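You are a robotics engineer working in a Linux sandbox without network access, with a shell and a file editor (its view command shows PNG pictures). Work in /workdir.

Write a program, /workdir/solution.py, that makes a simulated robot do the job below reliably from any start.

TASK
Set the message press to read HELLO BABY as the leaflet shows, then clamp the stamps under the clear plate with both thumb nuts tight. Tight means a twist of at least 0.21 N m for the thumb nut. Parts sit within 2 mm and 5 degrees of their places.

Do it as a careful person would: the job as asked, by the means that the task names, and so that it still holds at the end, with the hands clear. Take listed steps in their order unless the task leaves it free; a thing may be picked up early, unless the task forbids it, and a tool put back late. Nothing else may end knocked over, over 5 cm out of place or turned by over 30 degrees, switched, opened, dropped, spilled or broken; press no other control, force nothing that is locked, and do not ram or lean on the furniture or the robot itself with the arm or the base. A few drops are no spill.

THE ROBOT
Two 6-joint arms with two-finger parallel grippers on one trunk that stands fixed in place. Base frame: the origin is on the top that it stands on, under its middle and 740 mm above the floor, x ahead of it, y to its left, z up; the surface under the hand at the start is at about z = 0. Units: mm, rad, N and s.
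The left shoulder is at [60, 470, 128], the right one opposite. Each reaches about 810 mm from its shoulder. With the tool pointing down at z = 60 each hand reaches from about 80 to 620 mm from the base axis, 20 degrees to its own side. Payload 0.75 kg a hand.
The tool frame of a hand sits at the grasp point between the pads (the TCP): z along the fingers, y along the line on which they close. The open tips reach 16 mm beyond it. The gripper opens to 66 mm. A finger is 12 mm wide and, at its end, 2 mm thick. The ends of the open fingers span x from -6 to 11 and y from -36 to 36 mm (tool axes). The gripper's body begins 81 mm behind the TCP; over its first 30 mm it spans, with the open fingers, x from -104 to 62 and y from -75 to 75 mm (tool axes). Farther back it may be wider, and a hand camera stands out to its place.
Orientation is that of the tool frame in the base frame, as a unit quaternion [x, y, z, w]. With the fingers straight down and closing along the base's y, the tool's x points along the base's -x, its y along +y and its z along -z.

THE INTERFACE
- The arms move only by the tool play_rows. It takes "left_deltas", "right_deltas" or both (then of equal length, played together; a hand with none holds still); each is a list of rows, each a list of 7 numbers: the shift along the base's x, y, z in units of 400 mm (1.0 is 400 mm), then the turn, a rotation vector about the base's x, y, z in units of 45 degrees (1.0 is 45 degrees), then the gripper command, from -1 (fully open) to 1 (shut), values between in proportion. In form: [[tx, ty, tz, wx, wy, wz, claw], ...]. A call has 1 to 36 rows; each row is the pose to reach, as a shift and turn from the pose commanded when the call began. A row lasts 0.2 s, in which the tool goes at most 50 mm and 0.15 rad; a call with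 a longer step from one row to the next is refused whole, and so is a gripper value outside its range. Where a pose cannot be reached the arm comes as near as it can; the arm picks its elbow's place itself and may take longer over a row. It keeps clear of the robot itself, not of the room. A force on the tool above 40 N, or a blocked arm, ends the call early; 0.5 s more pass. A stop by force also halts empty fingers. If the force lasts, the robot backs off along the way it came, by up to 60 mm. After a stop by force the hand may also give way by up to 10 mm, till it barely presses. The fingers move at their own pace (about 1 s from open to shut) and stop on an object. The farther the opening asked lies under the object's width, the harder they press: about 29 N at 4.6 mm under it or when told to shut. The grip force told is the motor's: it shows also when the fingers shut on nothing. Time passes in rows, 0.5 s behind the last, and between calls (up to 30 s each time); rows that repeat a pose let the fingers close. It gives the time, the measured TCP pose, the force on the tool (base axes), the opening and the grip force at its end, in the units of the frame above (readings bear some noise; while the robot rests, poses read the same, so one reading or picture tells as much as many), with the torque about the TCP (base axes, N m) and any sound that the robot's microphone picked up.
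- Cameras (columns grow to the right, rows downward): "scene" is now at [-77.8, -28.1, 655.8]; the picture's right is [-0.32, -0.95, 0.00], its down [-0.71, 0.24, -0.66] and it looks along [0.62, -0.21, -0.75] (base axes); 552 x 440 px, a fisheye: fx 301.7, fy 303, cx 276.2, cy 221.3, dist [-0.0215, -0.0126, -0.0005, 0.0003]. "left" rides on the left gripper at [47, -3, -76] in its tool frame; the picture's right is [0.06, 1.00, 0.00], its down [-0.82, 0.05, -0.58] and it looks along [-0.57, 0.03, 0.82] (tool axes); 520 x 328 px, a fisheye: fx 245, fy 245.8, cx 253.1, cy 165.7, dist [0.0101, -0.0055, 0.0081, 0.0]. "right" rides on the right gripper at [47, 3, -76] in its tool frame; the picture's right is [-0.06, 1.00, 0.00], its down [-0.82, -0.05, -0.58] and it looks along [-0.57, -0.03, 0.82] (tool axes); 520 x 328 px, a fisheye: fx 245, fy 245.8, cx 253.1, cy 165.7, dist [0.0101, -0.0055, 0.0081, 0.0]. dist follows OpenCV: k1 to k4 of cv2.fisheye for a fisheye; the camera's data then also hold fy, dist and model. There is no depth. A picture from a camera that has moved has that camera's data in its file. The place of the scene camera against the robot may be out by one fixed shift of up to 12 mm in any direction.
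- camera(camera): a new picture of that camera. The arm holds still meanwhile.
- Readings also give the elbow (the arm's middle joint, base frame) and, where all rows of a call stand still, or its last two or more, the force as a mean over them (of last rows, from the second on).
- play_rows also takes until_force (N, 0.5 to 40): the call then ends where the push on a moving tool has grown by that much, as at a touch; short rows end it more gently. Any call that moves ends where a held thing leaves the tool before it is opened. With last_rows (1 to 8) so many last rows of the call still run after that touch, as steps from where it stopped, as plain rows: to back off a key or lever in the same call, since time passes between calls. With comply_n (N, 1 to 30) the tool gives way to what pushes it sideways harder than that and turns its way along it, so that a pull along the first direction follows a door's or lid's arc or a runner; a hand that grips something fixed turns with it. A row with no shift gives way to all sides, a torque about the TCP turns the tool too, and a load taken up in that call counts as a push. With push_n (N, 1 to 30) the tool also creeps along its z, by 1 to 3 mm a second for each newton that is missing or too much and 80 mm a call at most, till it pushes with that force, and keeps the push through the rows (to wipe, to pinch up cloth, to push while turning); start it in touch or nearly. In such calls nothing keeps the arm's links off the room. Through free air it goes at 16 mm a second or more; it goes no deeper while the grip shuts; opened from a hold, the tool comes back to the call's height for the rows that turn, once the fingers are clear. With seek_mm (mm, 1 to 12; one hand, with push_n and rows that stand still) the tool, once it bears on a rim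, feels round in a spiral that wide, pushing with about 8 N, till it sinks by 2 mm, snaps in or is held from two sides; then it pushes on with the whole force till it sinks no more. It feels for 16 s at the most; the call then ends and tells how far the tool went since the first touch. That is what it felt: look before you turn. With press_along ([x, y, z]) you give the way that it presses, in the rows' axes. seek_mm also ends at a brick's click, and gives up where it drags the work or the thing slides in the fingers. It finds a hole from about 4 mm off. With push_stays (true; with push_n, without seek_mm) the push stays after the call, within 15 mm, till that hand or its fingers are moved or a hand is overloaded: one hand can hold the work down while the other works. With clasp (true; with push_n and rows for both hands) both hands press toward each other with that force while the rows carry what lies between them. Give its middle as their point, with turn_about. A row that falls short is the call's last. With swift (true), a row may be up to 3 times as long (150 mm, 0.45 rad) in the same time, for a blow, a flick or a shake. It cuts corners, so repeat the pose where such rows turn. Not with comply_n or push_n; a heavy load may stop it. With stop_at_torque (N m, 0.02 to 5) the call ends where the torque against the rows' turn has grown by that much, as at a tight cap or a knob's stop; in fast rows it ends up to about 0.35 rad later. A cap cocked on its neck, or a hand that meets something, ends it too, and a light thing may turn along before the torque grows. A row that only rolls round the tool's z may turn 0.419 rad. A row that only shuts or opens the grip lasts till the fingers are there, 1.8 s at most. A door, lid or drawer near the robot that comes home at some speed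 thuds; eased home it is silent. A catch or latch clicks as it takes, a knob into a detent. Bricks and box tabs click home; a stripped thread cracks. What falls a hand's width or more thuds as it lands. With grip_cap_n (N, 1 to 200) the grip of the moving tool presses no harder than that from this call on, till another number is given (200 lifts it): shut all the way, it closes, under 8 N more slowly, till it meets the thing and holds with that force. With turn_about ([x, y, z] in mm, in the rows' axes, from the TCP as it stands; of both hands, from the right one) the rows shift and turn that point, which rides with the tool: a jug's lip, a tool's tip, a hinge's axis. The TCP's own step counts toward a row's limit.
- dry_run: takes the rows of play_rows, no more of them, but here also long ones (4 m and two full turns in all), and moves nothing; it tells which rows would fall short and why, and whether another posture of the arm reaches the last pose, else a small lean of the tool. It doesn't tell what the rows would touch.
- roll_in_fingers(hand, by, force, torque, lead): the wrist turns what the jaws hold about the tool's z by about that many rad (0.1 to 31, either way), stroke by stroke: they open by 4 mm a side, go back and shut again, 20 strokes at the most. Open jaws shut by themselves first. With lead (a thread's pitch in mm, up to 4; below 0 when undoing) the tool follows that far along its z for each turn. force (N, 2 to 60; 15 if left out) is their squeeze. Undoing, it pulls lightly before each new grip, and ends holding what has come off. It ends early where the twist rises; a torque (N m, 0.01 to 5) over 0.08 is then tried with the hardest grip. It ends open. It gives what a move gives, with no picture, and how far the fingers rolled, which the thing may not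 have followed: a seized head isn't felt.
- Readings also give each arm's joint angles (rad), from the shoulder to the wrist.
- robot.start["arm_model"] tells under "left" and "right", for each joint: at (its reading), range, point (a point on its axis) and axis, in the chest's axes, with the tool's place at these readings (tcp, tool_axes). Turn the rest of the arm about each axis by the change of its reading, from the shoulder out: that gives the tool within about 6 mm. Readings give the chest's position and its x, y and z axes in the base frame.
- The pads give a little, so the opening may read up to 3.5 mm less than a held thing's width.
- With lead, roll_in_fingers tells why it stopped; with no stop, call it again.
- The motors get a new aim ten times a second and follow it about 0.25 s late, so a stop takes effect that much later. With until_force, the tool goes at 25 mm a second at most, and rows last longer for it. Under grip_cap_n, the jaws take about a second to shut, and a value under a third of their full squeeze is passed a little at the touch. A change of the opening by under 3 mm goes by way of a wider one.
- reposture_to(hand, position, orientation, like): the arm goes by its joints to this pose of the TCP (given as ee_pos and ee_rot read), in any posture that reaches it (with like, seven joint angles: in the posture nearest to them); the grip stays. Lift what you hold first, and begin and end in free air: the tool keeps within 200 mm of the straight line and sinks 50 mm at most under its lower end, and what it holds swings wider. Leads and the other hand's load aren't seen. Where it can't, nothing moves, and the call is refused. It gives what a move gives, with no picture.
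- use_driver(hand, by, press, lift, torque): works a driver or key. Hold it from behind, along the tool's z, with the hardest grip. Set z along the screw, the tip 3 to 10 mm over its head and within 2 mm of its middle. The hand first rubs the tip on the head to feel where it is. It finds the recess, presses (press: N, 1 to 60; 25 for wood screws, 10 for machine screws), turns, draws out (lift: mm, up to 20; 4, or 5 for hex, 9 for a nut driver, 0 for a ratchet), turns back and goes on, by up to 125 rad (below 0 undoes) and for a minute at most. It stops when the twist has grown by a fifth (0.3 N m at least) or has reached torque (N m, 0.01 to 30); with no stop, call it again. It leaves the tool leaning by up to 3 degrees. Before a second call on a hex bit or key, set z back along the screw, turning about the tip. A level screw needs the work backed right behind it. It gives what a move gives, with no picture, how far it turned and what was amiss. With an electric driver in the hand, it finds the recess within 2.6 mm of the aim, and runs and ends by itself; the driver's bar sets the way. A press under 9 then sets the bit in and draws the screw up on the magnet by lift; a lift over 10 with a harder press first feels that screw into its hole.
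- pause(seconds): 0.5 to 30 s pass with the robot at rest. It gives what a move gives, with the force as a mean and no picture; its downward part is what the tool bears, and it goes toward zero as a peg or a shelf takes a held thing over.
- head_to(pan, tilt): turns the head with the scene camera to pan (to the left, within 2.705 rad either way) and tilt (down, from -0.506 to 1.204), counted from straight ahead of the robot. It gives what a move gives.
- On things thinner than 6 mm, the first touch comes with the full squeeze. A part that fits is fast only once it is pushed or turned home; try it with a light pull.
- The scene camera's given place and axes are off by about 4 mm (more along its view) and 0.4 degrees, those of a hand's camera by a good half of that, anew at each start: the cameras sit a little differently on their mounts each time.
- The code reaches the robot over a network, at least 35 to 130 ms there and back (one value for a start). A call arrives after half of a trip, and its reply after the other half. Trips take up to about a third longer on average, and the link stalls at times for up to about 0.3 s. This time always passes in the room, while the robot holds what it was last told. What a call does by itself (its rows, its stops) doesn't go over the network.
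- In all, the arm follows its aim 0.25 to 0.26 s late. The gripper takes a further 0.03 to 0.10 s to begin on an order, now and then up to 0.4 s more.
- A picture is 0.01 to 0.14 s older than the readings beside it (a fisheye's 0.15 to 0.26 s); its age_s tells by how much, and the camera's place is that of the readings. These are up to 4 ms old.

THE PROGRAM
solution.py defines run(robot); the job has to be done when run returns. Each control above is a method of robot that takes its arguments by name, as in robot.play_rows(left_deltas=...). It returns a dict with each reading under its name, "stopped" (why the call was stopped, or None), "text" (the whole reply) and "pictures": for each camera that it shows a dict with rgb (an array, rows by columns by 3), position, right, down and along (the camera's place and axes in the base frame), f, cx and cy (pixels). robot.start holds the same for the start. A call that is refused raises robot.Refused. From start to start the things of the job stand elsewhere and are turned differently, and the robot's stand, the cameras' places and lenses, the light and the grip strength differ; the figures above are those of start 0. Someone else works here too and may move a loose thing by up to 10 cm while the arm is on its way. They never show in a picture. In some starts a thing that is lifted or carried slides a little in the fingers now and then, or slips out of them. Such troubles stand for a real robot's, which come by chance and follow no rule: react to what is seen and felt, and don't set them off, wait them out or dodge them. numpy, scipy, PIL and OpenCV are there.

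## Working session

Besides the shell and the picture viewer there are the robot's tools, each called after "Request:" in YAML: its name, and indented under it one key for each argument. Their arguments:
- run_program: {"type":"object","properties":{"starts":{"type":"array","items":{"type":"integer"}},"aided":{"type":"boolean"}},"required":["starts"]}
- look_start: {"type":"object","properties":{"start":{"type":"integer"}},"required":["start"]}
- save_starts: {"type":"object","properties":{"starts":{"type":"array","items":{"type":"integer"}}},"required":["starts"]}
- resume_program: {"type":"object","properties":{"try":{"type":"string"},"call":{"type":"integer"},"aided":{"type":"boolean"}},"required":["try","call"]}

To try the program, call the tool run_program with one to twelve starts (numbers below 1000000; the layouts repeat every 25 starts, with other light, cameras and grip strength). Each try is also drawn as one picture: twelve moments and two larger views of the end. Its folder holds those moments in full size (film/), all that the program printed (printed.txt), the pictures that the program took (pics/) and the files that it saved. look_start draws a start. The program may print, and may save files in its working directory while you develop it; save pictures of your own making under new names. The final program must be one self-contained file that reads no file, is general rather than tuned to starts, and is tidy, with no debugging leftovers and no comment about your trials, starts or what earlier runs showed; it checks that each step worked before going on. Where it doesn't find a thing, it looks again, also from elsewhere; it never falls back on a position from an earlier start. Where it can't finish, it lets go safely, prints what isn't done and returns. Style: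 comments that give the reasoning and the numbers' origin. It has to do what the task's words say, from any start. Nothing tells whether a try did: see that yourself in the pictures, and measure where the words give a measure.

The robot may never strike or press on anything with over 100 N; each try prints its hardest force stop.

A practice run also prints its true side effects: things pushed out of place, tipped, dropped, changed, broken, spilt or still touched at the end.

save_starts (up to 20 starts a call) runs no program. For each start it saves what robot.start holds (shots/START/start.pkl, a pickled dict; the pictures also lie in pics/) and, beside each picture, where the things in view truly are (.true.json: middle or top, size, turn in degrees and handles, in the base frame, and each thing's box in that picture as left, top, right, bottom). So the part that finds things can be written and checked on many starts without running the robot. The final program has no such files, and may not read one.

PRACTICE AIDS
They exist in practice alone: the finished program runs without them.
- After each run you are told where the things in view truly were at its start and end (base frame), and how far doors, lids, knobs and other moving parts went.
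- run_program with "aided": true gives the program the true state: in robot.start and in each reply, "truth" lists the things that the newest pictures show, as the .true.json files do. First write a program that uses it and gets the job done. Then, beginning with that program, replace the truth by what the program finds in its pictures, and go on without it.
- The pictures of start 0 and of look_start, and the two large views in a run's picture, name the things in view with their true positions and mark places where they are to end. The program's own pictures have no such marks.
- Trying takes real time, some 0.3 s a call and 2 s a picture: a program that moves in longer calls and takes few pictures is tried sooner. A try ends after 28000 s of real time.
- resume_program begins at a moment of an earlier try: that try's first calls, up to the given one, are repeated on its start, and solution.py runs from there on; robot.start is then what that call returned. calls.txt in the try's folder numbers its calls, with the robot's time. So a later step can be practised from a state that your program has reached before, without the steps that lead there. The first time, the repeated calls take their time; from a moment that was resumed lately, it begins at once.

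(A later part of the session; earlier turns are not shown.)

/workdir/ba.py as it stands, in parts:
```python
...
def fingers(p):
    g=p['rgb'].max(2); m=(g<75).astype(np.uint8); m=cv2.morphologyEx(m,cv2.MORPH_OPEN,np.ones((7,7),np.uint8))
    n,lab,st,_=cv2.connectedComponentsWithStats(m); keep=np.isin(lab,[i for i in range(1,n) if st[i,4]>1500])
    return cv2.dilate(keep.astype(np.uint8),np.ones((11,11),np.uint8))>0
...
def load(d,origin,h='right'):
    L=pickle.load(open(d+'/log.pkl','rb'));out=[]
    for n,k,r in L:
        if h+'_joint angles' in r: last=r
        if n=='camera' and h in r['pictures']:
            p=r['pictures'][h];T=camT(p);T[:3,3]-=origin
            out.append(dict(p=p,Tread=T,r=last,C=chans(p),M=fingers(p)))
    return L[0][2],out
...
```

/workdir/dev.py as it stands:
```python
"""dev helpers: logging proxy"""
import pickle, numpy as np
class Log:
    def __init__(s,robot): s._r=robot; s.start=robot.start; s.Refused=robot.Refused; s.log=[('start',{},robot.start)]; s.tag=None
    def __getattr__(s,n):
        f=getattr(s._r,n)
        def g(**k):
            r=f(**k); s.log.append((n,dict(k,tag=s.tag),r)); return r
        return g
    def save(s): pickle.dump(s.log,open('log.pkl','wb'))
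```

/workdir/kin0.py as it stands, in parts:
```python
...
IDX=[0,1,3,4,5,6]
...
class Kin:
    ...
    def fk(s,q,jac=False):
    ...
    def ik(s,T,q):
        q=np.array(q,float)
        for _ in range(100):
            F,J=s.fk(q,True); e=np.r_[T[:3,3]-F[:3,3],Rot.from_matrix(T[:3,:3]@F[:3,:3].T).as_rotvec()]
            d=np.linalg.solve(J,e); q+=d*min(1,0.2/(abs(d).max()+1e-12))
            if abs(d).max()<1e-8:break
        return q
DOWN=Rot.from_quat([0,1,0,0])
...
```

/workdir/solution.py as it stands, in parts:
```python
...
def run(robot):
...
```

View /workdir/v/a.png

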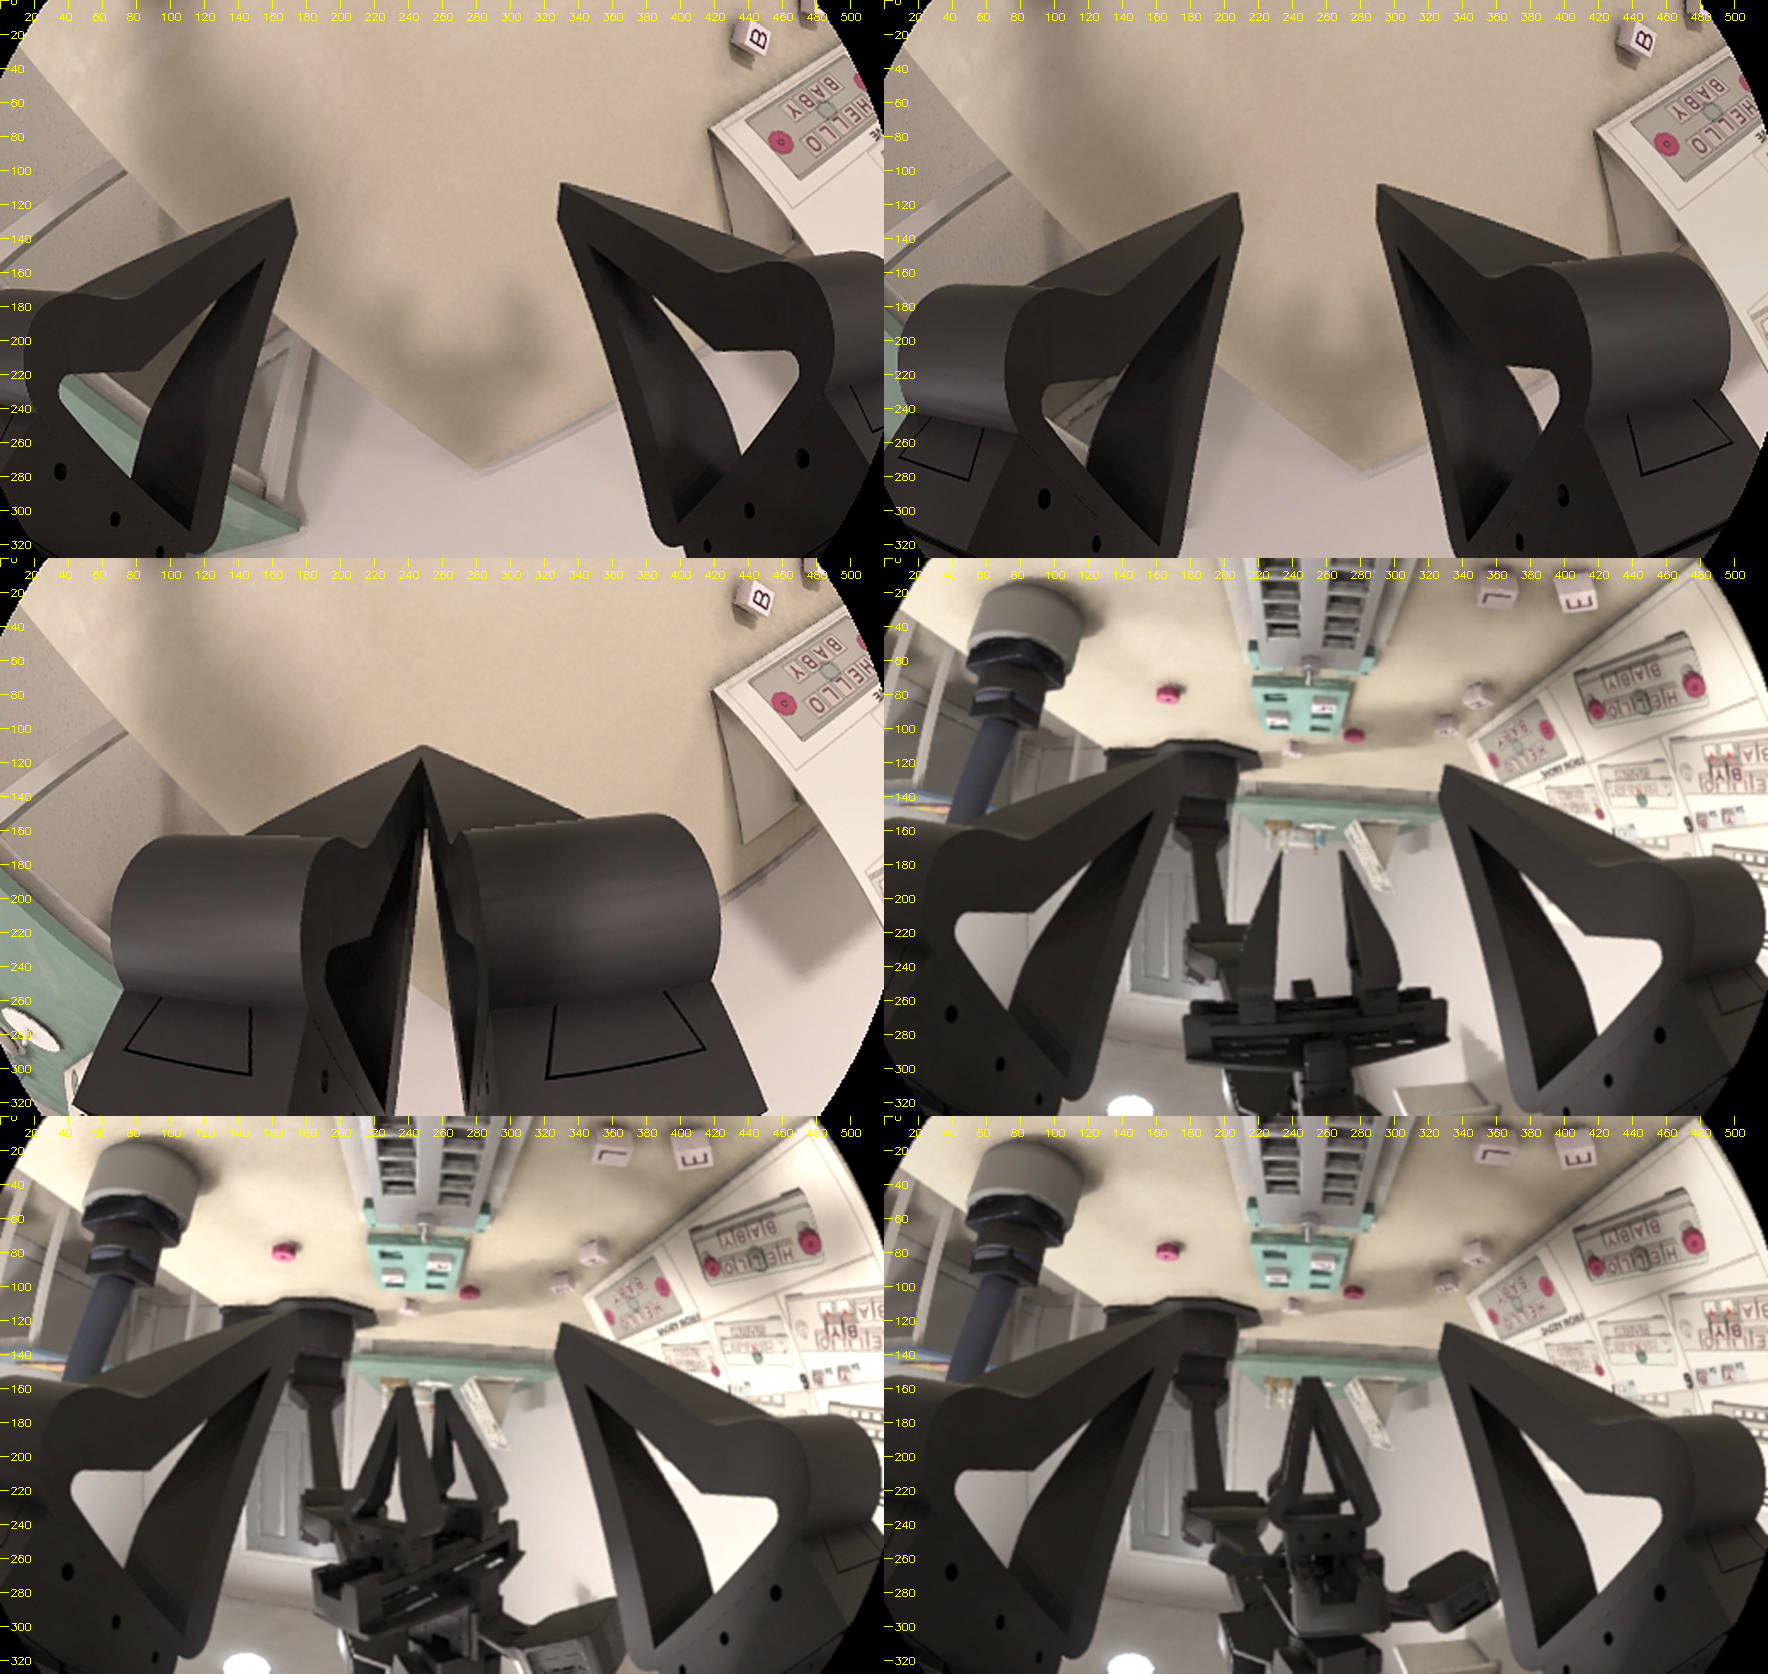

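View /workdir/v/b.png

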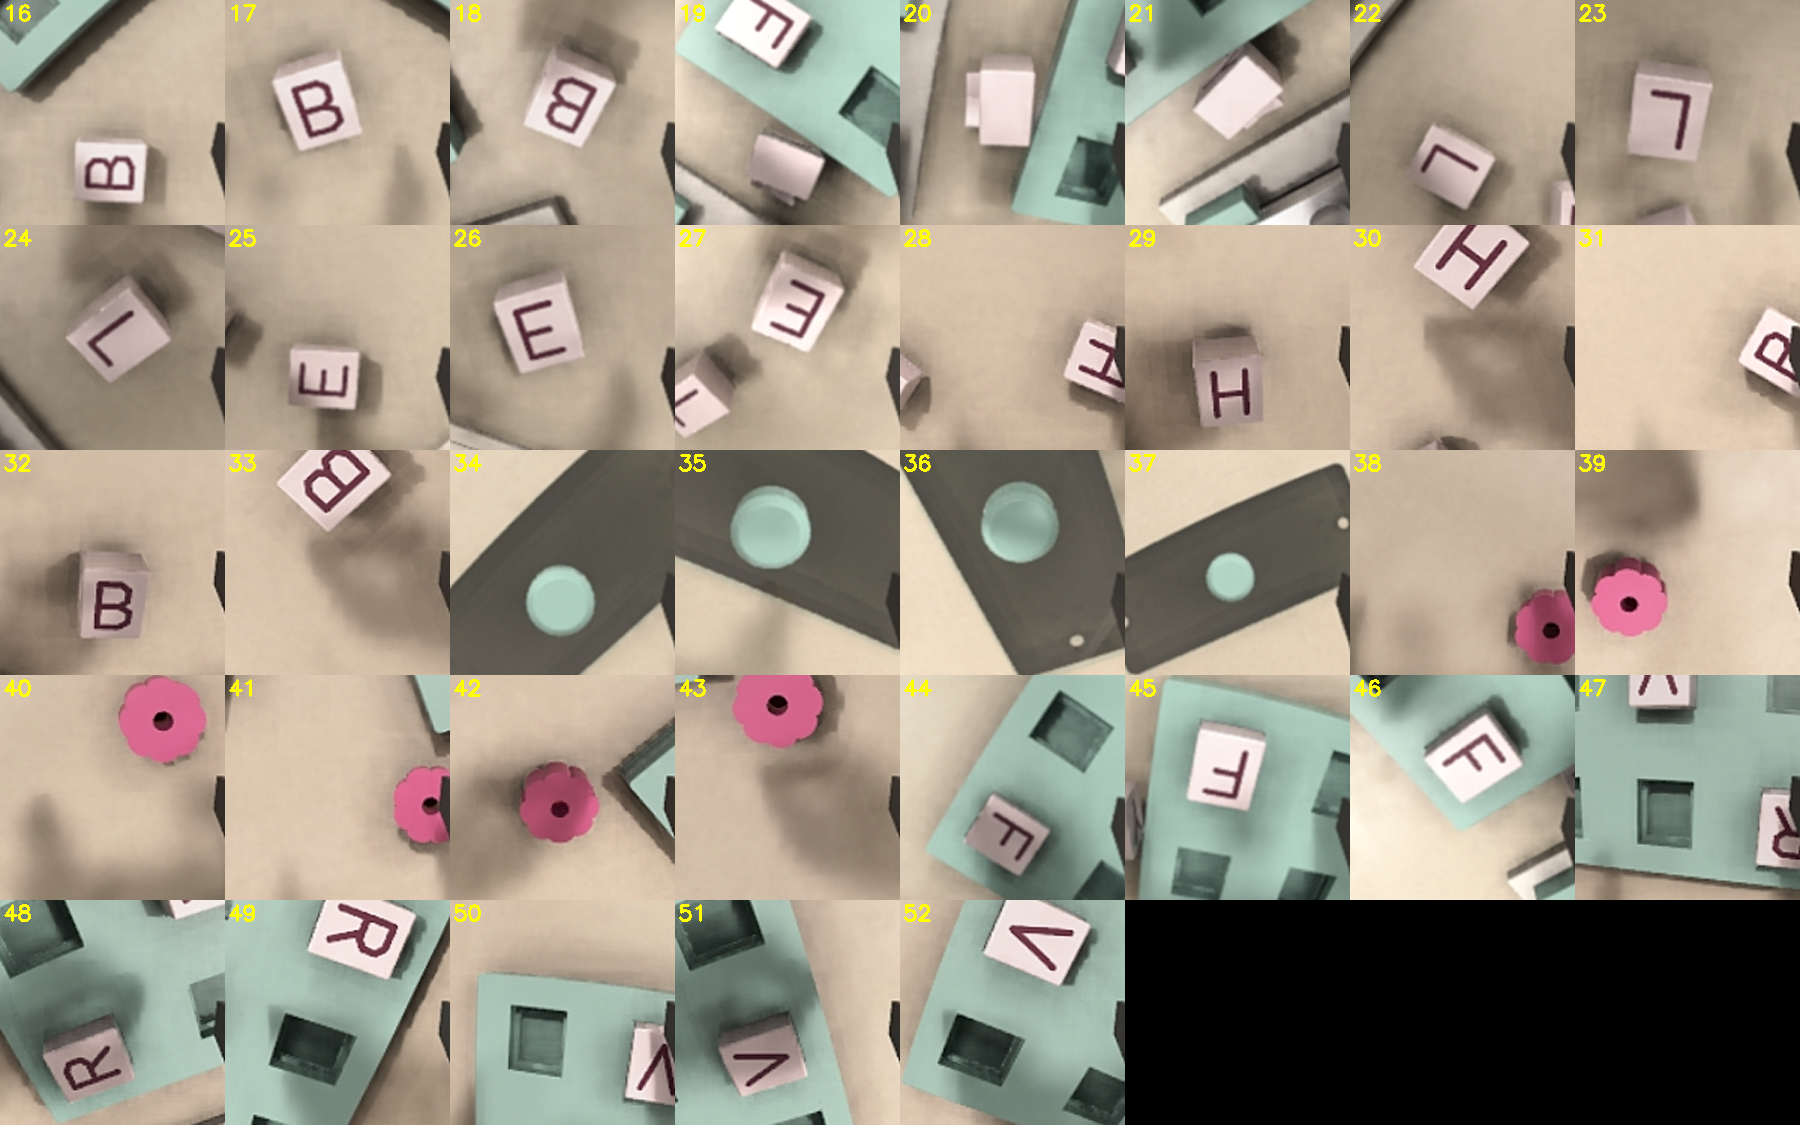

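```bash
cd /workdir; python3 - <<'E'
import pickle
from kin0 import *
np.set_printoptions(linewidth=200,suppress=True,precision=1)
L=pickle.load(open('runs/006_start3/log.pkl','rb'))
c=0
for n,k,r in L:
    if n=='play_rows' and 'right_deltas' in k:
        c+=1
        if c<8 or c>19: continue
        T=k['tag'][1];print(T[:3,3],np.array(r['right_ee_pos'])-T[:3,3],np.degrees(Rot.from_matrix(Rot.from_quat(r['right_ee_rot']).as_matrix()@T[:3,:3].T).as_rotvec()),r['right_joint angles'],r['stopped'],[ (a,b) for a,b in r.items() if not a.startswith(('left','right','text','pict','truth','chest','head','stopped'))])
E
```

```text
[250.  50. 200.] [  2.7 -17.7   0.9] [-0.2  1.4 -4.2] [1.196, 0.871, 0.0, 0.271, 0.024, 2.014, -0.291] None [('t', 43.1)]
[250.  50. 200.] [  3.6 -18.6  -7.5] [-0.7  1.2 -3.3] [1.197, 0.817, 0.0, 0.407, 0.017, 1.937, 0.475] None [('t', 45.7)]
[250.  50. 200.] [  4.1 -18.4 -11. ] [-1.   0.1 -3.4] [1.203, 0.799, 0.0, 0.452, -0.003, 1.908, 1.26] None [('t', 48.3)]
[250.  50. 200.] [ -1.  -20.4  -1.8] [ -2.5   1.  -50.3] [1.201, 0.888, 0.0, 0.246, 0.023, 2.049, -1.037] None [('t', 53.2)]
[ 300. -200.  200.] [ -0.7 -17.2  -0.1] [ -0.5  -0.7 -49.3] [0.82, -0.031, 0.0, 1.703, -0.014, 1.473, 1.681] None [('t', 59.8)]
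[ 424. -121.  130.] [ -4.2 -21.6  -2.3] [  0.2   0.4 -50.2] [0.737, 0.469, 0.0, 1.237, 0.005, 1.433, 0.846] None [('t', 138.3)]
[ 420.6 -124.3   63.7] [ -2.7 -22.8   1.7] [-11.9 -11.6 -47.3] [0.735, 0.775, 0.0, 0.953, -0.002, 1.756, 0.846] None [('t', 139.9)]
[ 422.  -116.4   55. ] [ -3.4 -20.6  -8.3] [ -1.4   1.9 -50. ] [0.74, 0.578, 0.0, 1.335, 0.021, 1.264, -0.379] None [('t', 143.3)]
[ 428.5 -123.2   55. ] [ -5.4 -23.7  -7.2] [ -1.8  -0.3 -49.6] [0.733, 0.559, 0.0, 1.365, -0.017, 1.243, 2.061] None [('t', 148.6)]
[ 424. -121.  150.] [ -2.2 -20.8 -12.7] [ -1.    0.9 -50.3] [0.735, 0.492, 0.0, 1.171, 0.007, 1.503, 0.846] None [('t', 152.0)]
[ 300. -250.  170.] [  0.  -18.2   2.3] [  0.4   0.2 -50.1] [0.696, -0.134, 0.0, 1.911, 0.007, 1.36, 0.803] None [('t', 154.2)]
[ 420. -216.  130.] [ -2.8 -22.5  -1.4] [  0.2   0.6 -49.5] [0.571, 0.262, 0.0, 1.559, 0.01, 1.323, 0.817] None [('t', 156.1)]
```

```bash
cd /workdir; cat > an2.py <<'E'
import pickle
from kin0 import *
np.set_printoptions(linewidth=200,suppress=True,precision=1)
L=pickle.load(open('runs/006_start3/log.pkl','rb'))
c=0
for n,k,r in L:
    if n=='play_rows' and 'right_deltas' in k:
        c+=1
        if c in(8,11): print([l for l in r['text'].split('\n') if not l.startswith(('left_','right_','chest','head'))])
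from scipy.optimize import least_squares
for run,h in(('runs/005_start4','right'),('runs/005_start6','right'),('runs/006_start3','left')):
    L=pickle.load(open(run+'/log.pkl','rb'));st=L[0][2];K=Kin(st,h)
    R0=Rot.from_quat(st[h+'_ee_rot']).as_matrix();fix=R0.T@DOWN.as_matrix()
    rows=[];qp=K.at
    for n,k,r in L:
        if n=='play_rows' and h+'_deltas' in k:
            T=k['tag'][1].copy();T[:3,:3]=T[:3,:3]@fix
            q=np.array(r[h+'_joint angles'])[IDX];F,J=K.fk(q,True)
            qc=K.ik(T,q)
            rows.append((q,qc,np.where(abs(q-qp)>.02,np.sign(q-qp),0),J,np.array(r[h+'_ft_force']),np.array(r[h+'_moment'])));qp=q
    rows=[r for r in rows if abs(r[2]).sum()>=3]
    Q=np.array([r[0] for r in rows]);E=np.array([r[1]-r[0] for r in rows]);S=np.array([r[2] for r in rows]);J=np.array([r[3] for r in rows])
    a1=np.sin(Q[:,1]+.196);a2=np.sin(Q[:,1]+Q[:,2])
    def res(x):
        e=E+np.linalg.solve(J,np.broadcast_to(np.r_[x[:3],0,0,0][:,None],(len(J),6,1)))[...,0]
        sag=np.zeros_like(e);sag[:,1]=-(x[3]*a1+x[4]*a2);sag[:,2]=-x[5]*a2;sag[:,4]=-x[6]*np.sin(Q[:,1]+Q[:,2]+Q[:,4])
        return ((e*1000-sag-S*(x[7:13]+x[13]*abs(sag)))*abs(S))
    s=least_squares(lambda x:res(x).ravel(),np.r_[np.zeros(3),np.ones(11)],loss='soft_l1',f_scale=1.5)
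    print(run,'dp0',s.x[:3],'sag',s.x[3:7],'fric',s.x[7:13],s.x[13].round(2),'rms',np.sqrt((res(s.x)**2).sum(0)/abs(S).sum(0)),len(rows), 'F0',st[h+'_ft_force'])
    if run.endswith('4'):
        for r,e in list(zip(rows,res(s.x)))[4:22]: print(r[2].astype(int),(r[1]-r[0])*1000,e,r[4],(r[5]*100).round())
E
python3 an2.py
```

```text
['t: 43.1', 'right hand out of reach, approached as far as the arm can: row 18 (row 18: the arm is stretched; short by 17.0 mm and 0.07 rad)', "right joints allow a turn about the tool's z of: [3.316, -2.618]"]
['t: 53.2', 'right hand out of reach, approached as far as the arm can: row 21 (row 21: the arm is stretched; short by 2.0 mm and 0.122 rad)', "right joints allow a turn about the tool's z of: [4.014, -1.92]"]
runs/005_start4 dp0 [1.6 0.3 8.5] sag [15.2  9.  12.6  6.2] fric [4.1 3.  2.4 3.3 1.2 4.5] 0.55 rms [3.3 2.6 3.9 3.4 3.5 5.7] 41 F0 [-0.1, -0.4, 0.8]
[-1  0  0  1 -1  1] [ -5.4  -1.3   4.    7.5 -33.1   6.7] [-4.   0.  -0.   3.9 -4.2  0.1] [-4.8 -6.9 -1.7] [-9.  0.  6.]
[ 0  1 -1  1  1  1] [ -5.4  -4.9   6.    2.9 -25.5   6.6] [-0.   0.1  1.3 -0.4 -2.5  3.8] [ -7.2 -11.   -1.9] [  3. -10.   8.]
[-1 -1  1 -1 -1 -1] [ -4.4 -21.1  27.5   3.6 -31.8  -2.3] [-3.1 -2.4  4.   6.6 -2.   0.3] [5.6 6.6 1.6] [ 4.  3. -4.]
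[ 1  1 -1 -1  1 -1] [  2.5  -9.3  12.9  -5.8 -28.9   5. ] [-4.  -5.5  9.7 -5.2 -8.6  0.9] [ -6.1 -10.9  -2.1] [ 9. -1. -3.]
[ 1 -1  1 -1 -1 -1] [  1.9 -21.4  20.7  -7.5 -31.8   7.2] [-5.3 -4.3  4.8 -0.3 -5.3 -0.4] [4.3 7.9 0.5] [-5. 11. -9.]
[-1  1 -1  1  1  1] [ -2.3 -10.   14.3   4.3 -26.6  13.2] [-0.2  1.3 -1.6  0.2  1.   6.4] [-7.3 -9.4 -3.9] [  6. -12.   7.]
[ 1 -1  1 -1 -1  1] [  4.  -26.3  21.4  -3.5 -26.6  16.2] [-2.8 -0.4 -0.7 -1.2  1.1  6.6] [5.2 7.9 0.5] [-3. 14.  5.]
[-1 -1  1  1 -1  1] [  2.1 -11.5  20.5  -2.2 -31.3  11.5] [ 2.7  0.1  1.8 -5.8  1.4  5.1] [4.  6.  0.6] [-6.  8.  5.]
[-1  1 -1  1  1  1] [ -2.4  -3.9   8.5   5.2 -28.5   7.3] [-0.8 -1.1  2.9  0.7 -2.3  8.5] [-5.7 -7.  -3. ] [  1. -13.   7.]
[ 1  0  1 -1 -1  1] [  2.4   3.6  12.8  -4.1 -21.7  14.2] [-4.5  0.  -5.9  0.6  6.2  2.7] [ 1.4 -0.5  2.6] [11.  1.  7.]
[-1 -1  1  1  1 -1] [ -3.6 -14.5  14.9   7.4 -23.7  -7. ] [-1.6  4.1 -6.8  1.1  1.5  7.4] [ 1.9  2.8 -1.5] [ -1. -10. -10.]
[ 1  1 -1 -1  1 -1] [  3.8  -5.3   2.6  -6.5 -20.3  -7.2] [-2.4  0.8 -4.8 -2.4  3.7  1.9] [-6.5 -9.4 -1.9] [12. -3. -5.]
[ 1 -1  1 -1 -1  0] [  6.5 -18.   12.5  -7.8 -23.6  19.4] [-0.7  2.1 -3.8 -3.2  3.7  0. ] [ 4.4  7.6 -0.3] [-6. 14.  6.]
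[ 1 -1 -1  0  1  1] [  7.6 -23.1   8.4  -4.8 -32.4  22.9] [ 0.3 -1.6  8.  -0.  -7.2 12.2] [-0.1 -0.1 -4.1] [ 3. -7.  8.]
[-1  1 -1  1  1 -1] [ -5.3  -2.8   3.2   0.8 -23.7   3.6] [-3.5 -0.1 -1.  -3.   0.7  8.7] [-6.3 -7.  -2.3] [  2. -11.  -4.]
[ 0 -1  1 -1 -1 -1] [ -4.6 -24.3  23.8   1.6 -30.6   0.9] [-0.   0.  -0.2  4.5 -1.2  4.9] [4.6 8.1 2. ] [-12.   3.  -7.]
[-1  1  0  1 -1 -1] [ -3.7  -5.2   9.6   5.  -28.9  -4.7] [-1.6 -2.4 -0.   0.3  1.8  3.1] [-6.8 -5.8 -2.4] [-2. 15. -6.]
[-1 -1  1  1  1  1] [ -9.8 -19.3  25.1   7.1 -27.6  -1.9] [-7.7 -1.1  2.2  2.2 -0.8 -1.8] [6.  5.5 1.5] [-3. -9.  6.]
runs/005_start6 dp0 [2.  0.5 8.2] sag [16.2  5.4 13.9  8. ] fric [3.4 6.2 3.6 2.2 1.6 4.2] 0.39 rms [2.7 1.8 3.1 2.6 3.6 4.5] 41 F0 [0.4, -0.6, -1.0]
runs/006_start3 dp0 [-0.9  0.7  6. ] sag [40.3 -5.4 13.3 32.2] fric [ 3.2 16.6 10.1 -2.8 -0.6  4.8] -0.09 rms [ 9.7 19.7 12.5 26.3 15.6 16.8] 39 F0 [0.6, -0.3, 0.2]
```

```bash
cd /workdir; mkdir -p src
cat > src/a_geom.py <<'E'
import itertools
import math

import cv2
import numpy as np
from scipy import ndimage

DEG = math.pi / 180
UP = np.array([0.0, 0.0, 1.0])


class Trouble(Exception):
    """A step did not work; the message tells what was seen or felt."""


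# ------------------------------------------------------------------ poses (4 x 4, mm and rad)

def rot(vector):
    return cv2.Rodrigues(np.asarray(vector, float))[0]


def rotvec(matrix):
    return cv2.Rodrigues(np.ascontiguousarray(matrix[:3, :3]))[0].ravel()


def pose(place=(0, 0, 0), axes=np.eye(3)):
    result = np.eye(4)
    result[:3, :3], result[:3, 3] = axes, place
    return result


def flat(x, y, z=0.0, yaw=0.0):
    return pose((x, y, z), rot((0, 0, yaw)))


def inverse(p):
    return pose(-p[:3, :3].T @ p[:3, 3], p[:3, :3].T)


def apply(p, points):
    return np.asarray(points, float) @ p[:3, :3].T + p[:3, 3]


def from_twist(twist):
    return pose(twist[:3], rot(twist[3:]))


def to_twist(p):
    return np.r_[p[:3, 3], rotvec(p)]


def raised(p, height):
    return pose((0, 0, height)) @ p


def yaw_of(p):
    return math.atan2(p[1, 0], p[0, 0])


def tilt_of(p):
    return math.acos(np.clip(p[2, 2], -1, 1))


def apart(a, b):
    """Distance on the table between two poses."""
    return float(np.hypot(*(a[:2, 3] - b[:2, 3])))


def wrap(angle):
    return (angle + math.pi) % (2 * math.pi) - math.pi


def unit(vectors):
    return vectors / (np.linalg.norm(vectors, axis=-1, keepdims=True) + 1e-12)


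def spread(mm, rad):
    """Information matrix of a pose that is known to these standard deviations."""
    return np.diag(1 / np.r_[np.broadcast_to(mm, 3), np.broadcast_to(rad, 3)] ** 2)


def box(p, low, high):
    """A box in the frame p, as the pose of its middle and its half sizes."""
    low, high = np.asarray(low, float), np.asarray(high, float)
    return p @ pose((low + high) / 2), (high - low) / 2


def moved(p, boxes):
    return [(p @ middle, half) for middle, half in boxes]


def clearance(points, boxes):
    """Least distance of the points from the boxes; below zero inside one."""
    least = np.inf
    for middle, half in boxes:
        beyond = np.abs((points - middle[:3, 3]) @ middle[:3, :3]) - half
        gaps = np.linalg.norm(np.maximum(beyond, 0), axis=1) + np.minimum(beyond.max(axis=1), 0)
        least = min(least, gaps.min())
    return least


def hidden(points, boxes):
    """Which points (camera frame) lie behind one of the boxes."""
    result = np.zeros(len(points), bool)
    for middle, half in boxes:
        eye = -middle[:3, 3] @ middle[:3, :3]
        rays = points @ middle[:3, :3] + 1e-9
        # The box is shrunk a little so that it does not hide its own outline.
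        a, b = (0.15 - half - eye) / rays, (half - 0.15 - eye) / rays
        enter, leave = np.minimum(a, b).max(axis=1), np.maximum(a, b).min(axis=1)
        result |= (enter < leave) & (enter < 1) & (leave > 0)
    return result

E
cat > src/b_view.py <<'E'

# ------------------------------------------------------------------ pictures and outline fitting

STEP, INK, TEAL, PINK, DARK = range(5)      # what a picture shows across a line of a model


def lines(corners, kind, pitch, margin=1.5, closed=False):
    """Samples (place, direction, kind) along a polyline; blur rounds corners, so they are left out."""
    corners = np.asarray(corners, float)
    samples = []
    for a, b in zip(corners, np.roll(corners, -1, axis=0) if closed else corners[1:]):
        length = np.linalg.norm(b - a)
        inner = max(length - 2 * margin, 0.0)
        count = int(inner / pitch) + 1
        for s in (np.arange(count) + 0.5) / count * inner + (length - inner) / 2:
            samples.append(np.r_[a + (b - a) * s / length, (b - a) / length, kind])
    return np.array(samples)


def rectangle(half_x, half_y, z, kind, pitch, margin=1.5, at=(0, 0)):
    corners = [(at[0] + sx * half_x, at[1] + sy * half_y, z) for sx, sy in ((1, 1), (-1, 1), (-1, -1), (1, -1))]
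    return lines(corners, kind, pitch, margin, closed=True)


def circle(radius, z, kind, count, at=(0, 0)):
    a = np.arange(count) * 2 * math.pi / count
    c, s, zero = np.cos(a), np.sin(a), np.zeros(count)
    return np.c_[at[0] + radius * c, at[1] + radius * s, zero + z, -s, c, zero, zero + kind]


def placed(p, samples):
    return np.c_[apply(p, samples[:, :3]), samples[:, 3:6] @ p[:3, :3].T, samples[:, 6]]


class View:
    """A picture with its lens, the camera's pose, and a mask of what the fingers cover."""

    def __init__(self, picture):
        self.focal = np.array([picture["f"], picture.get("fy", picture["f"])])
        self.centre = np.array([picture["cx"], picture["cy"]])
        self.bend = np.asarray(picture.get("dist", np.zeros(4)), float)
        axes = np.array([picture["right"], picture["down"], picture["along"]], float).T
        u, _, vt = np.linalg.svd(axes)
        self.pose = pose(picture["position"], u @ vt)
        self.rgb = np.asarray(picture["rgb"], np.float32)
        red, green, blue = np.moveaxis(self.rgb, 2, 0)
        self.grey = self.rgb.mean(axis=2)
        self.layers = np.dstack([self.grey, red - green, blue - green])
        self.size = np.array(self.grey.shape[::-1])
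        # The fisheye leaves the corners of the picture black.
        black = ndimage.binary_opening(self.rgb.max(axis=2) < 14, iterations=2)
        self.covered = ndimage.binary_dilation(black, iterations=4)

    def _bent(self, angle):
        return angle * (1 + sum(k * angle ** (2 * i + 2) for i, k in enumerate(self.bend)))

    def project(self, points):
        """Pixels of points in the camera's frame."""
        radius = np.hypot(points[..., 0], points[..., 1]) + 1e-9
        angle = np.minimum(np.arctan2(radius, points[..., 2]), 1.5)
        return points[..., :2] * (self._bent(angle) / radius)[..., None] * self.focal + self.centre

    def pixels(self, points):
        """Pixels of points in the base frame."""
        return self.project(apply(inverse(self.pose), points))

    def rays(self, pixels):
        plane = (np.asarray(pixels, float) - self.centre) / self.focal
        bent = np.linalg.norm(plane, axis=-1) + 1e-9
        angle = bent
        for _ in range(5):
            angle = angle * bent / self._bent(angle)
        return np.concatenate([plane * (np.sin(angle) / bent)[..., None], np.cos(angle)[..., None]], axis=-1)

    def on_level(self, pixels, height):
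        """Where the pixels' rays meet a level plane."""
        rays = self.rays(pixels) @ self.pose[:3, :3].T
        return self.pose[:3, 3] + rays * ((height - self.pose[2, 3]) / np.minimum(rays[..., 2], -1e-3))[..., None]

    def sample(self, image, pixels):
        grid = pixels.astype(np.float32).reshape(-1, pixels.shape[-2], 2)
        values = cv2.remap(image, grid, None, cv2.INTER_LINEAR, borderMode=cv2.BORDER_REPLICATE)
        return values.reshape(pixels.shape[:-1] + image.shape[2:])

    def shows(self, pixels):
        inside = np.all((pixels > 2) & (pixels < self.size - 3), axis=-1)
        columns, rows = np.moveaxis(np.clip(np.round(pixels), 0, self.size - 1).astype(int), -1, 0)
        return inside & ~self.covered[rows, columns]

    def find_lines(self, samples, reach, blockers=()):
        """Looks across each sample (camera frame), up to reach pixels, for the line that it stands for.

        Gives the samples in view, the pixel found, the normal and a weight (zero: nothing found).
        """
        points = samples[:, :3]
        seen = np.flatnonzero(self.shows(self.project(points)) & ~hidden(points, blockers))
        if len(seen) < 3:
            return seen[:0], np.zeros((0, 2)), np.zeros((0, 2)), np.zeros(0)
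        points, kind = points[seen], samples[seen, 6]
        at = self.project(points)
        along = unit(self.project(points + 0.3 * samples[seen, 3:6]) - at)
        normal = np.c_[-along[:, 1], along[:, 0]]
        offsets = np.arange(-reach - 4, reach + 4.1, 0.5)
        track = at[:, None] + normal[:, None] * offsets[None, :, None]
        profile = sum(self.sample(self.layers, track + side * along[:, None]) for side in (-1, 0, 1)) / 3
        slope = ndimage.gaussian_filter1d(profile, 1.4 + reach / 5, axis=1, order=1) * 2
        answer = np.sqrt(slope[..., 0] ** 2 + 2 * (slope[..., 1:] ** 2).sum(axis=2))
        # Coloured and dark parts are sampled with their inside on the left, which gives the sign.
        inward = np.sign(np.einsum("ij,ij->i", self._inside(points, samples[seen, 3:6], at), normal))[:, None]
        answer[kind == TEAL] = (-2 * slope[..., 1] * inward)[kind == TEAL]
        answer[kind == PINK] = (slope[..., 1] * inward)[kind == PINK]
        answer[kind == DARK] = (-slope[..., 0] * inward)[kind == DARK]
        if np.any(kind == INK):
            # An ink stroke is 1.7 mm wide: the filter is matched to its width in this picture.
            width = 1.7 * self.focal[0] / np.linalg.norm(points[kind == INK], axis=1).mean()
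            sigma = max(0.9, 0.35 * width)
            bend = ndimage.gaussian_filter1d(profile[kind == INK, :, 0], 2 * sigma, axis=1, order=2)
            answer[kind == INK] = 4 * sigma * bend
        answer, offsets = answer[:, 7:-7], offsets[7:-7]
        peaks = (answer[:, 1:-1] >= answer[:, :-2]) & (answer[:, 1:-1] > answer[:, 2:])
        merit = peaks * np.sqrt(np.clip(answer[:, 1:-1], 0, 25)) * np.exp(-0.5 * (offsets[1:-1] / (0.7 * reach)) ** 2)
        best, rows = merit.argmax(axis=1) + 1, np.arange(len(seen))
        before, top, after = answer[rows, best - 1], answer[rows, best], answer[rows, best + 1]
        shift = offsets[best] + np.clip(0.25 * (before - after) / (before - 2 * top + after - 1e-9), -0.5, 0.5)
        # The grain gives slopes of about 1 grey level a pixel; from 6 on an edge counts in full.
        weight = np.clip((top - 1.2) / 5, 0, 1) * (merit.max(axis=1) > 0)
        return seen, at + normal * shift[:, None], normal, weight

    def _inside(self, points, directions, at):
        """Picture direction to the left of each sample, as seen from the camera."""
        return self.project(points + 0.3 * unit(np.cross(directions, points))) - at

    def fit(self, samples, guess, prior, reaches=(5, 3, 2, 2), own=(), others=(), start=None):
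        """Moves a model (its pose in the camera's frame) till its lines lie on the picture's.

        prior is the information on the guess; own (model frame) and others (camera frame) are boxes
        that may hide lines.
        """
        p = guess if start is None else start
        for reach in reaches:
            seen, found, normal, weight = self.find_lines(placed(p, samples), reach, moved(p, own) + list(others))
            if len(seen) < 6:
                return Fit(p, np.zeros((6, 6)), 0.0, 0)
            local = samples[seen, :3]
            for _ in range(4):
                points = apply(p, local)
                at = self.project(points)
                miss = np.einsum("ij,ij->i", found - at, normal)
                slope = np.stack([np.einsum("ij,ij->i", self.project(points + 0.05 * axis) - at, normal) / 0.05
                                  for axis in p[:3, :3].T], axis=1)
                jacobian = np.c_[slope, np.cross(local, slope)]
                # Cauchy weights; neighbouring samples err alike, so each counts as good to 0.7 pixel.
                trust = weight / (1 + (miss / (0.25 * reach)) ** 2) / 0.7 ** 2
                information = jacobian.T @ (jacobian * trust[:, None])
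                pull = jacobian.T @ (trust * miss) - prior @ to_twist(inverse(guess) @ p)
                p = p @ from_twist(np.linalg.solve(information + prior, pull))
        agree = weight * np.exp(-0.5 * (miss / 0.8) ** 2)
        return Fit(p, information, float(agree.mean()), len(seen))


class Fit:
    """A fitted pose, its information matrix, the share of lines that agree, and how many were in view."""

    def __init__(self, p, information, quality, count):
        self.pose, self.information, self.quality, self.count = p, information, quality, count

E
cat > build.sh <<'E'
#!/bin/bash
cat $(ls src/*.py | sort) > core.py
E
chmod +x build.sh; ./build.sh
cat > fing.py <<'E'
from core import *; import pickle
from scipy.optimize import least_squares
from scipy.spatial.transform import Rotation as Rot
np.set_printoptions(linewidth=200,suppress=True,precision=2)
def mount(st,h):
    T=pose(st[h+'_ee_pos'],Rot.from_quat(st[h+'_ee_rot']).as_matrix()); return inverse(T)@View(st['pictures'][h]).pose
L=pickle.load(open('runs/006_start3/log.pkl','rb'));st=L[0][2]
P=[(c,p) for n,k,r in L if n=='camera' for c,p in r['pictures'].items()]
W=[65.9,50,33,24.85,12.85,0]
v=View(P[1][1]);X=mount(st,'right')
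def tri(uvs):
    A=np.zeros((3,3));b=np.zeros(3)
    for uv,w,s in uvs:
        d=X[:3,:3]@v.rays(uv);o=X[:3,3].copy();o[1]-=s*w/2;d[1]*=s;o[1]*=s
        M=np.eye(3)-np.outer(d,d);A+=M;b+=M@o
    return np.linalg.solve(A,b)
z=lambda x,y,c:np.array([(x-884*c)/1.7-.5,y/1.7-.5])
for name,a,b,c,d in [('tipA',(561,183),(1378,184),(290,198),(1239,193)),('tipB',(557,218),(1376,220),(297,234),(1244,229)),('knee',(735,268),(1485,279),(125,299),(1105,295)),('win',(588,243),(1396,246),(266,258),(1220,255)),('win2',(716,350),(1506,366),(141,371),(1115,380))]:
    print(name,tri([(z(*a,0),65.9,1),(z(*b,1),33,1)]),tri([(z(*c,0),65.9,-1),(z(*d,1),33,-1)]))
E
python3 fing.py
```

```text
tipA [ 9.56 -1.41 16.45] [ 9.89  1.29 15.59]
tipB [ 0.56 -1.94 15.51] [ 0.53  1.26 14.63]
knee [ 24.69   0.54 -44.64] [ 20.43   7.99 -38.41]
win [ 3.6  -0.14 -2.49] [ 2.59  4.05 -0.23]
win2 [  5.73   9.6  -38.7 ] [  9.04   9.91 -41.36]
```

```bash
cd /workdir; cat >> fing.py <<'E'
def model(g,w):
    S=[]
    for s in(1,-1):
        f=lambda x,y,z:(x,s*(y+w/2),z)
        for a,b,pitch in (((0.5,g[0],g[1]),(8.5,g[0],g[1]),1.2),((g[2],g[3],-36),(g[4],g[5],12),4),((g[6],g[7],12),(g[8],g[9],-24),3)):
            a,b=f(*a),f(*b)
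            S.append(lines([a,b] if s>0 else [b,a],DARK,pitch,0.5) if 0 else np.array([np.r_[np.array(a)+(np.array(b)-a)*t,unit(np.array(b)-a)*s,DARK] for t in np.linspace(.15,.85,{1.2:5,4:12,3:12}[pitch])]))
    return np.vstack(S)
def line2(u1,u2,z):
    pl=[]
    for (a,b),w,c in((u1,65.9,0),(u2,33,1)):
        o=X[:3,3]-[0,w/2,0];n=np.cross(X[:3,:3]@v.rays(zz(*a,c)),X[:3,:3]@v.rays(zz(*b,c)));pl.append((n,n@o))
    return np.linalg.solve([pl[0][0][:2],pl[1][0][:2]],[pl[0][1]-pl[0][0][2]*z,pl[1][1]-pl[1][0][2]*z])
zz=z
e2=(((557,218),(650,525)),((1376,220),(1448,525)));e3=(((561,183),(790,258)),((1378,184),(1585,255)))
g=np.r_[0,16,line2(*e2,-36)+[0,1.5],line2(*e2,12)+[0,1.5],line2(*e3,12)+[0,1.5],line2(*e3,-24)+[0,1.5]];print(g)
D=[];Xs=[];X0=[]
for h in('left','right'):
    X0.append(mount(st,h))
    for i in range(5): D.append((View(P[2*i+(h=='right')][1]),W[i],len(X0)-1))
for s in range(40):
    t=pickle.load(open(f'shots/{s}/start.pkl','rb'))
    for h in('left','right'):
        X0.append(mount(t,h));D.append((View(t['pictures'][h]),66,len(X0)-1))
for k in (0,1):
    m=from_twist(np.mean([to_twist(x) for x in X0[k::2]],0));print('nominal',to_twist(m)*[1,1,1,100,100,100]);X0[k::2]=[m]*len(X0[k::2])
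Xs=[inverse(x) for x in X0]
prior=spread(2.5,.006)
for it in range(5):
    done=set()
    for vw,w,i in D:
        if i not in done: f=vw.fit(model(g,w),inverse(X0[i]),prior,(12,8,4,2) if it==0 else (3,2),start=Xs[i]);Xs[i]=f.pose;done.add(i)
    ms=[vw.find_lines(placed(Xs[i],model(g,w)),4 if it<2 else 2) for vw,w,i in D]
    def res(x):
        S={w:model(x[:10],w) for w in set(d[1] for d in D)};out=[]
        for (vw,w,i),(seen,found,n,wt) in zip(D,ms):
            out.append(((vw.project(apply(Xs[i]@from_twist(x[10+6*i:16+6*i]),S[w][seen,:3]))-found)*n).sum(1)*wt)
        pr=[np.sqrt(np.diag(prior))*to_twist(X0[i]@Xs[i]@from_twist(x[10+6*i:16+6*i]))*.5 for i in range(len(Xs))]
        return np.concatenate(out+pr)
    idx=np.concatenate([[d[2]]*len(m[0]) for d,m in zip(D,ms)]+[[i]*6 for i in range(len(Xs))]).astype(int)
    x=np.r_[g,np.zeros(6*len(Xs))]
    for k in range(4):
        r=res(x);J=np.zeros((len(r),len(x)))
        for j in range(10): y=x.copy();y[j]+=.01;J[:,j]=(res(y)-r)/.01
        for j in range(6): y=x.copy();e=.01 if j<3 else 1e-4;y[10+j::6]+=e;J[np.arange(len(r)),10+6*idx+j]=(res(y)-r)/e
        w=1/(1+(r/.7)**2);x-=np.linalg.solve(J.T@(J*w[:,None])+1e-5*np.eye(len(x)),J.T@(w*r))
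    g=x[:10];Xs=[a@from_twist(x[10+6*i:16+6*i]) for i,a in enumerate(Xs)]
    E=np.array([to_twist(inverse(b)@inverse(a)) for a,b in zip(Xs,X0)]);print(g,np.median(abs(r)),E.std(0)*[1,1,1,1e3,1e3,1e3])
E=np.array([inverse(a)[:3,3] for a in Xs]);print(E[:8]);print(E[::2].mean(0),E[1::2].mean(0),E[::2].std(0))
print([round(vw.fit(model(g,w),inverse(X0[i]),prior,(12,8,4,2,2)).quality,2) for vw,w,i in D][:50])
E
python3 fing.py | tail -n +6
```

```text
[  0.    16.   -21.23   5.32  -0.99  -0.02   9.89   3.85  16.31  21.94]
nominal [ 46.95  -2.91 -75.92 -48.98 -46.17 145.93]
nominal [ 47.04   2.85 -75.   -46.94 -49.76 157.46]
[  0.08  16.68 -19.26   4.81   2.63  -0.83  11.48   4.87  20.92  10.28] 0.0 [2.62 2.6  4.02 1.37 2.05 3.51]
[ -0.31  15.73 -17.87   3.98   2.86  -0.81   9.33  14.32  21.37   9.  ] 0.0 [2.73 2.41 3.29 1.8  2.07 2.49]
[ -0.08  16.69 -17.15   3.51   3.44  -1.15   8.65  16.19  21.94   6.54] 0.0 [2.65 2.23 2.81 1.32 1.72 2.05]
[  0.05  17.26 -15.84   2.82   5.35  -2.16   8.23  17.07  22.65   4.34] 0.0 [2.65 2.18 2.62 4.74 1.98 2.46]
[  0.1   17.36 -14.29   2.07   4.5   -1.59   7.85  18.04  22.73   4.56] 0.0 [2.65 2.37 2.62 6.58 1.42 2.72]
[[ 45.96  -4.38 -74.97]
 [ 43.46   0.43 -76.38]
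 [ 43.4   -5.01 -75.96]
 [ 47.85   0.77 -75.19]
 [ 48.1   -6.82 -75.8 ]
 [ 49.83  -0.07 -74.53]
 [ 45.94  -7.25 -75.6 ]
 [ 46.19   2.71 -75.27]]
[ 46.5   -5.15 -75.98] [ 47.95   2.51 -74.85] [2.3  2.07 2.91]
[0.05, 0.01, 0.25, 0.23, 0.21, 0.1, 0.11, 0.04, 0.1, 0.07, 0.12, 0.09, 0.0, 0.05, 0.04, 0.05, 0.15, 0.09, 0.06, 0.08, 0.05, 0.26, 0.07, 0.11, 0.08, 0.12, 0.08, 0.07, 0.19, 0.07, 0.0, 0.07, 0.11, 0.08, 0.02, 0.09, 0.04, 0.14, 0.06, 0.06, 0.05, 0.04, 0.07, 0.08, 0.13, 0.06, 0.25, 0.07, 0.06, 0.2]
```

```bash
cd /workdir; sed -i 's/unit(np.array(b)-a)\*s,DARK/-unit(np.array(b)-a)*s,DARK/' fing.py; python3 fing.py | tail -n +6
```

```text
[  0.    16.   -21.23   5.32  -0.99  -0.02   9.89   3.85  16.31  21.94]
nominal [ 46.95  -2.91 -75.92 -48.98 -46.17 145.93]
nominal [ 47.04   2.85 -75.   -46.94 -49.76 157.46]
[  0.03  16.62 -20.39   5.29  -3.21   0.53   9.16   4.73  16.65  19.27] 0.06576140063866198 [1.28 1.33 2.79 2.06 3.81 2.08]
[  0.05  16.61 -20.43   5.28  -3.14   0.51   9.12   4.73  16.55  19.47] 0.06512263773773876 [1.27 1.34 2.79 1.88 3.84 2.06]
[  0.05  16.61 -20.42   5.28  -3.13   0.51   9.12   4.72  16.55  19.51] 0.06380537303827966 [1.27 1.34 2.79 1.88 3.82 2.07]
[  0.05  16.61 -20.42   5.28  -3.12   0.51   9.12   4.72  16.55  19.5 ] 0.06406080614843393 [1.27 1.34 2.79 1.88 3.82 2.07]
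[  0.05  16.61 -20.42   5.28  -3.12   0.51   9.12   4.72  16.55  19.5 ] 0.06415839682767896 [1.27 1.34 2.79 1.88 3.82 2.07]
[[ 48.02  -2.8  -76.5 ]
 [ 45.84   4.56 -75.15]
 [ 45.07  -2.31 -73.68]
 [ 45.75   2.14 -75.58]
 [ 48.94  -2.07 -74.23]
 [ 48.96   5.39 -76.97]
 [ 44.57  -1.37 -71.01]
 [ 48.12   3.8  -74.94]]
[ 47.29  -2.73 -75.78] [ 46.67   3.28 -75.01] [1.86 1.26 2.43]
[0.96, 0.93, 0.94, 0.91, 0.88, 0.99, 0.99, 0.99, 0.99, 0.99, 0.99, 0.97, 1.0, 0.99, 0.99, 0.99, 0.92, 0.99, 0.99, 0.89, 0.98, 0.98, 0.99, 0.98, 0.98, 0.99, 1.0, 0.99, 0.98, 0.98, 0.94, 0.9, 0.99, 0.98, 0.97, 0.96, 0.99, 0.96, 0.99, 0.99, 0.98, 0.99, 0.99, 0.99, 0.99, 0.98, 0.95, 0.99, 0.99, 0.99]
```

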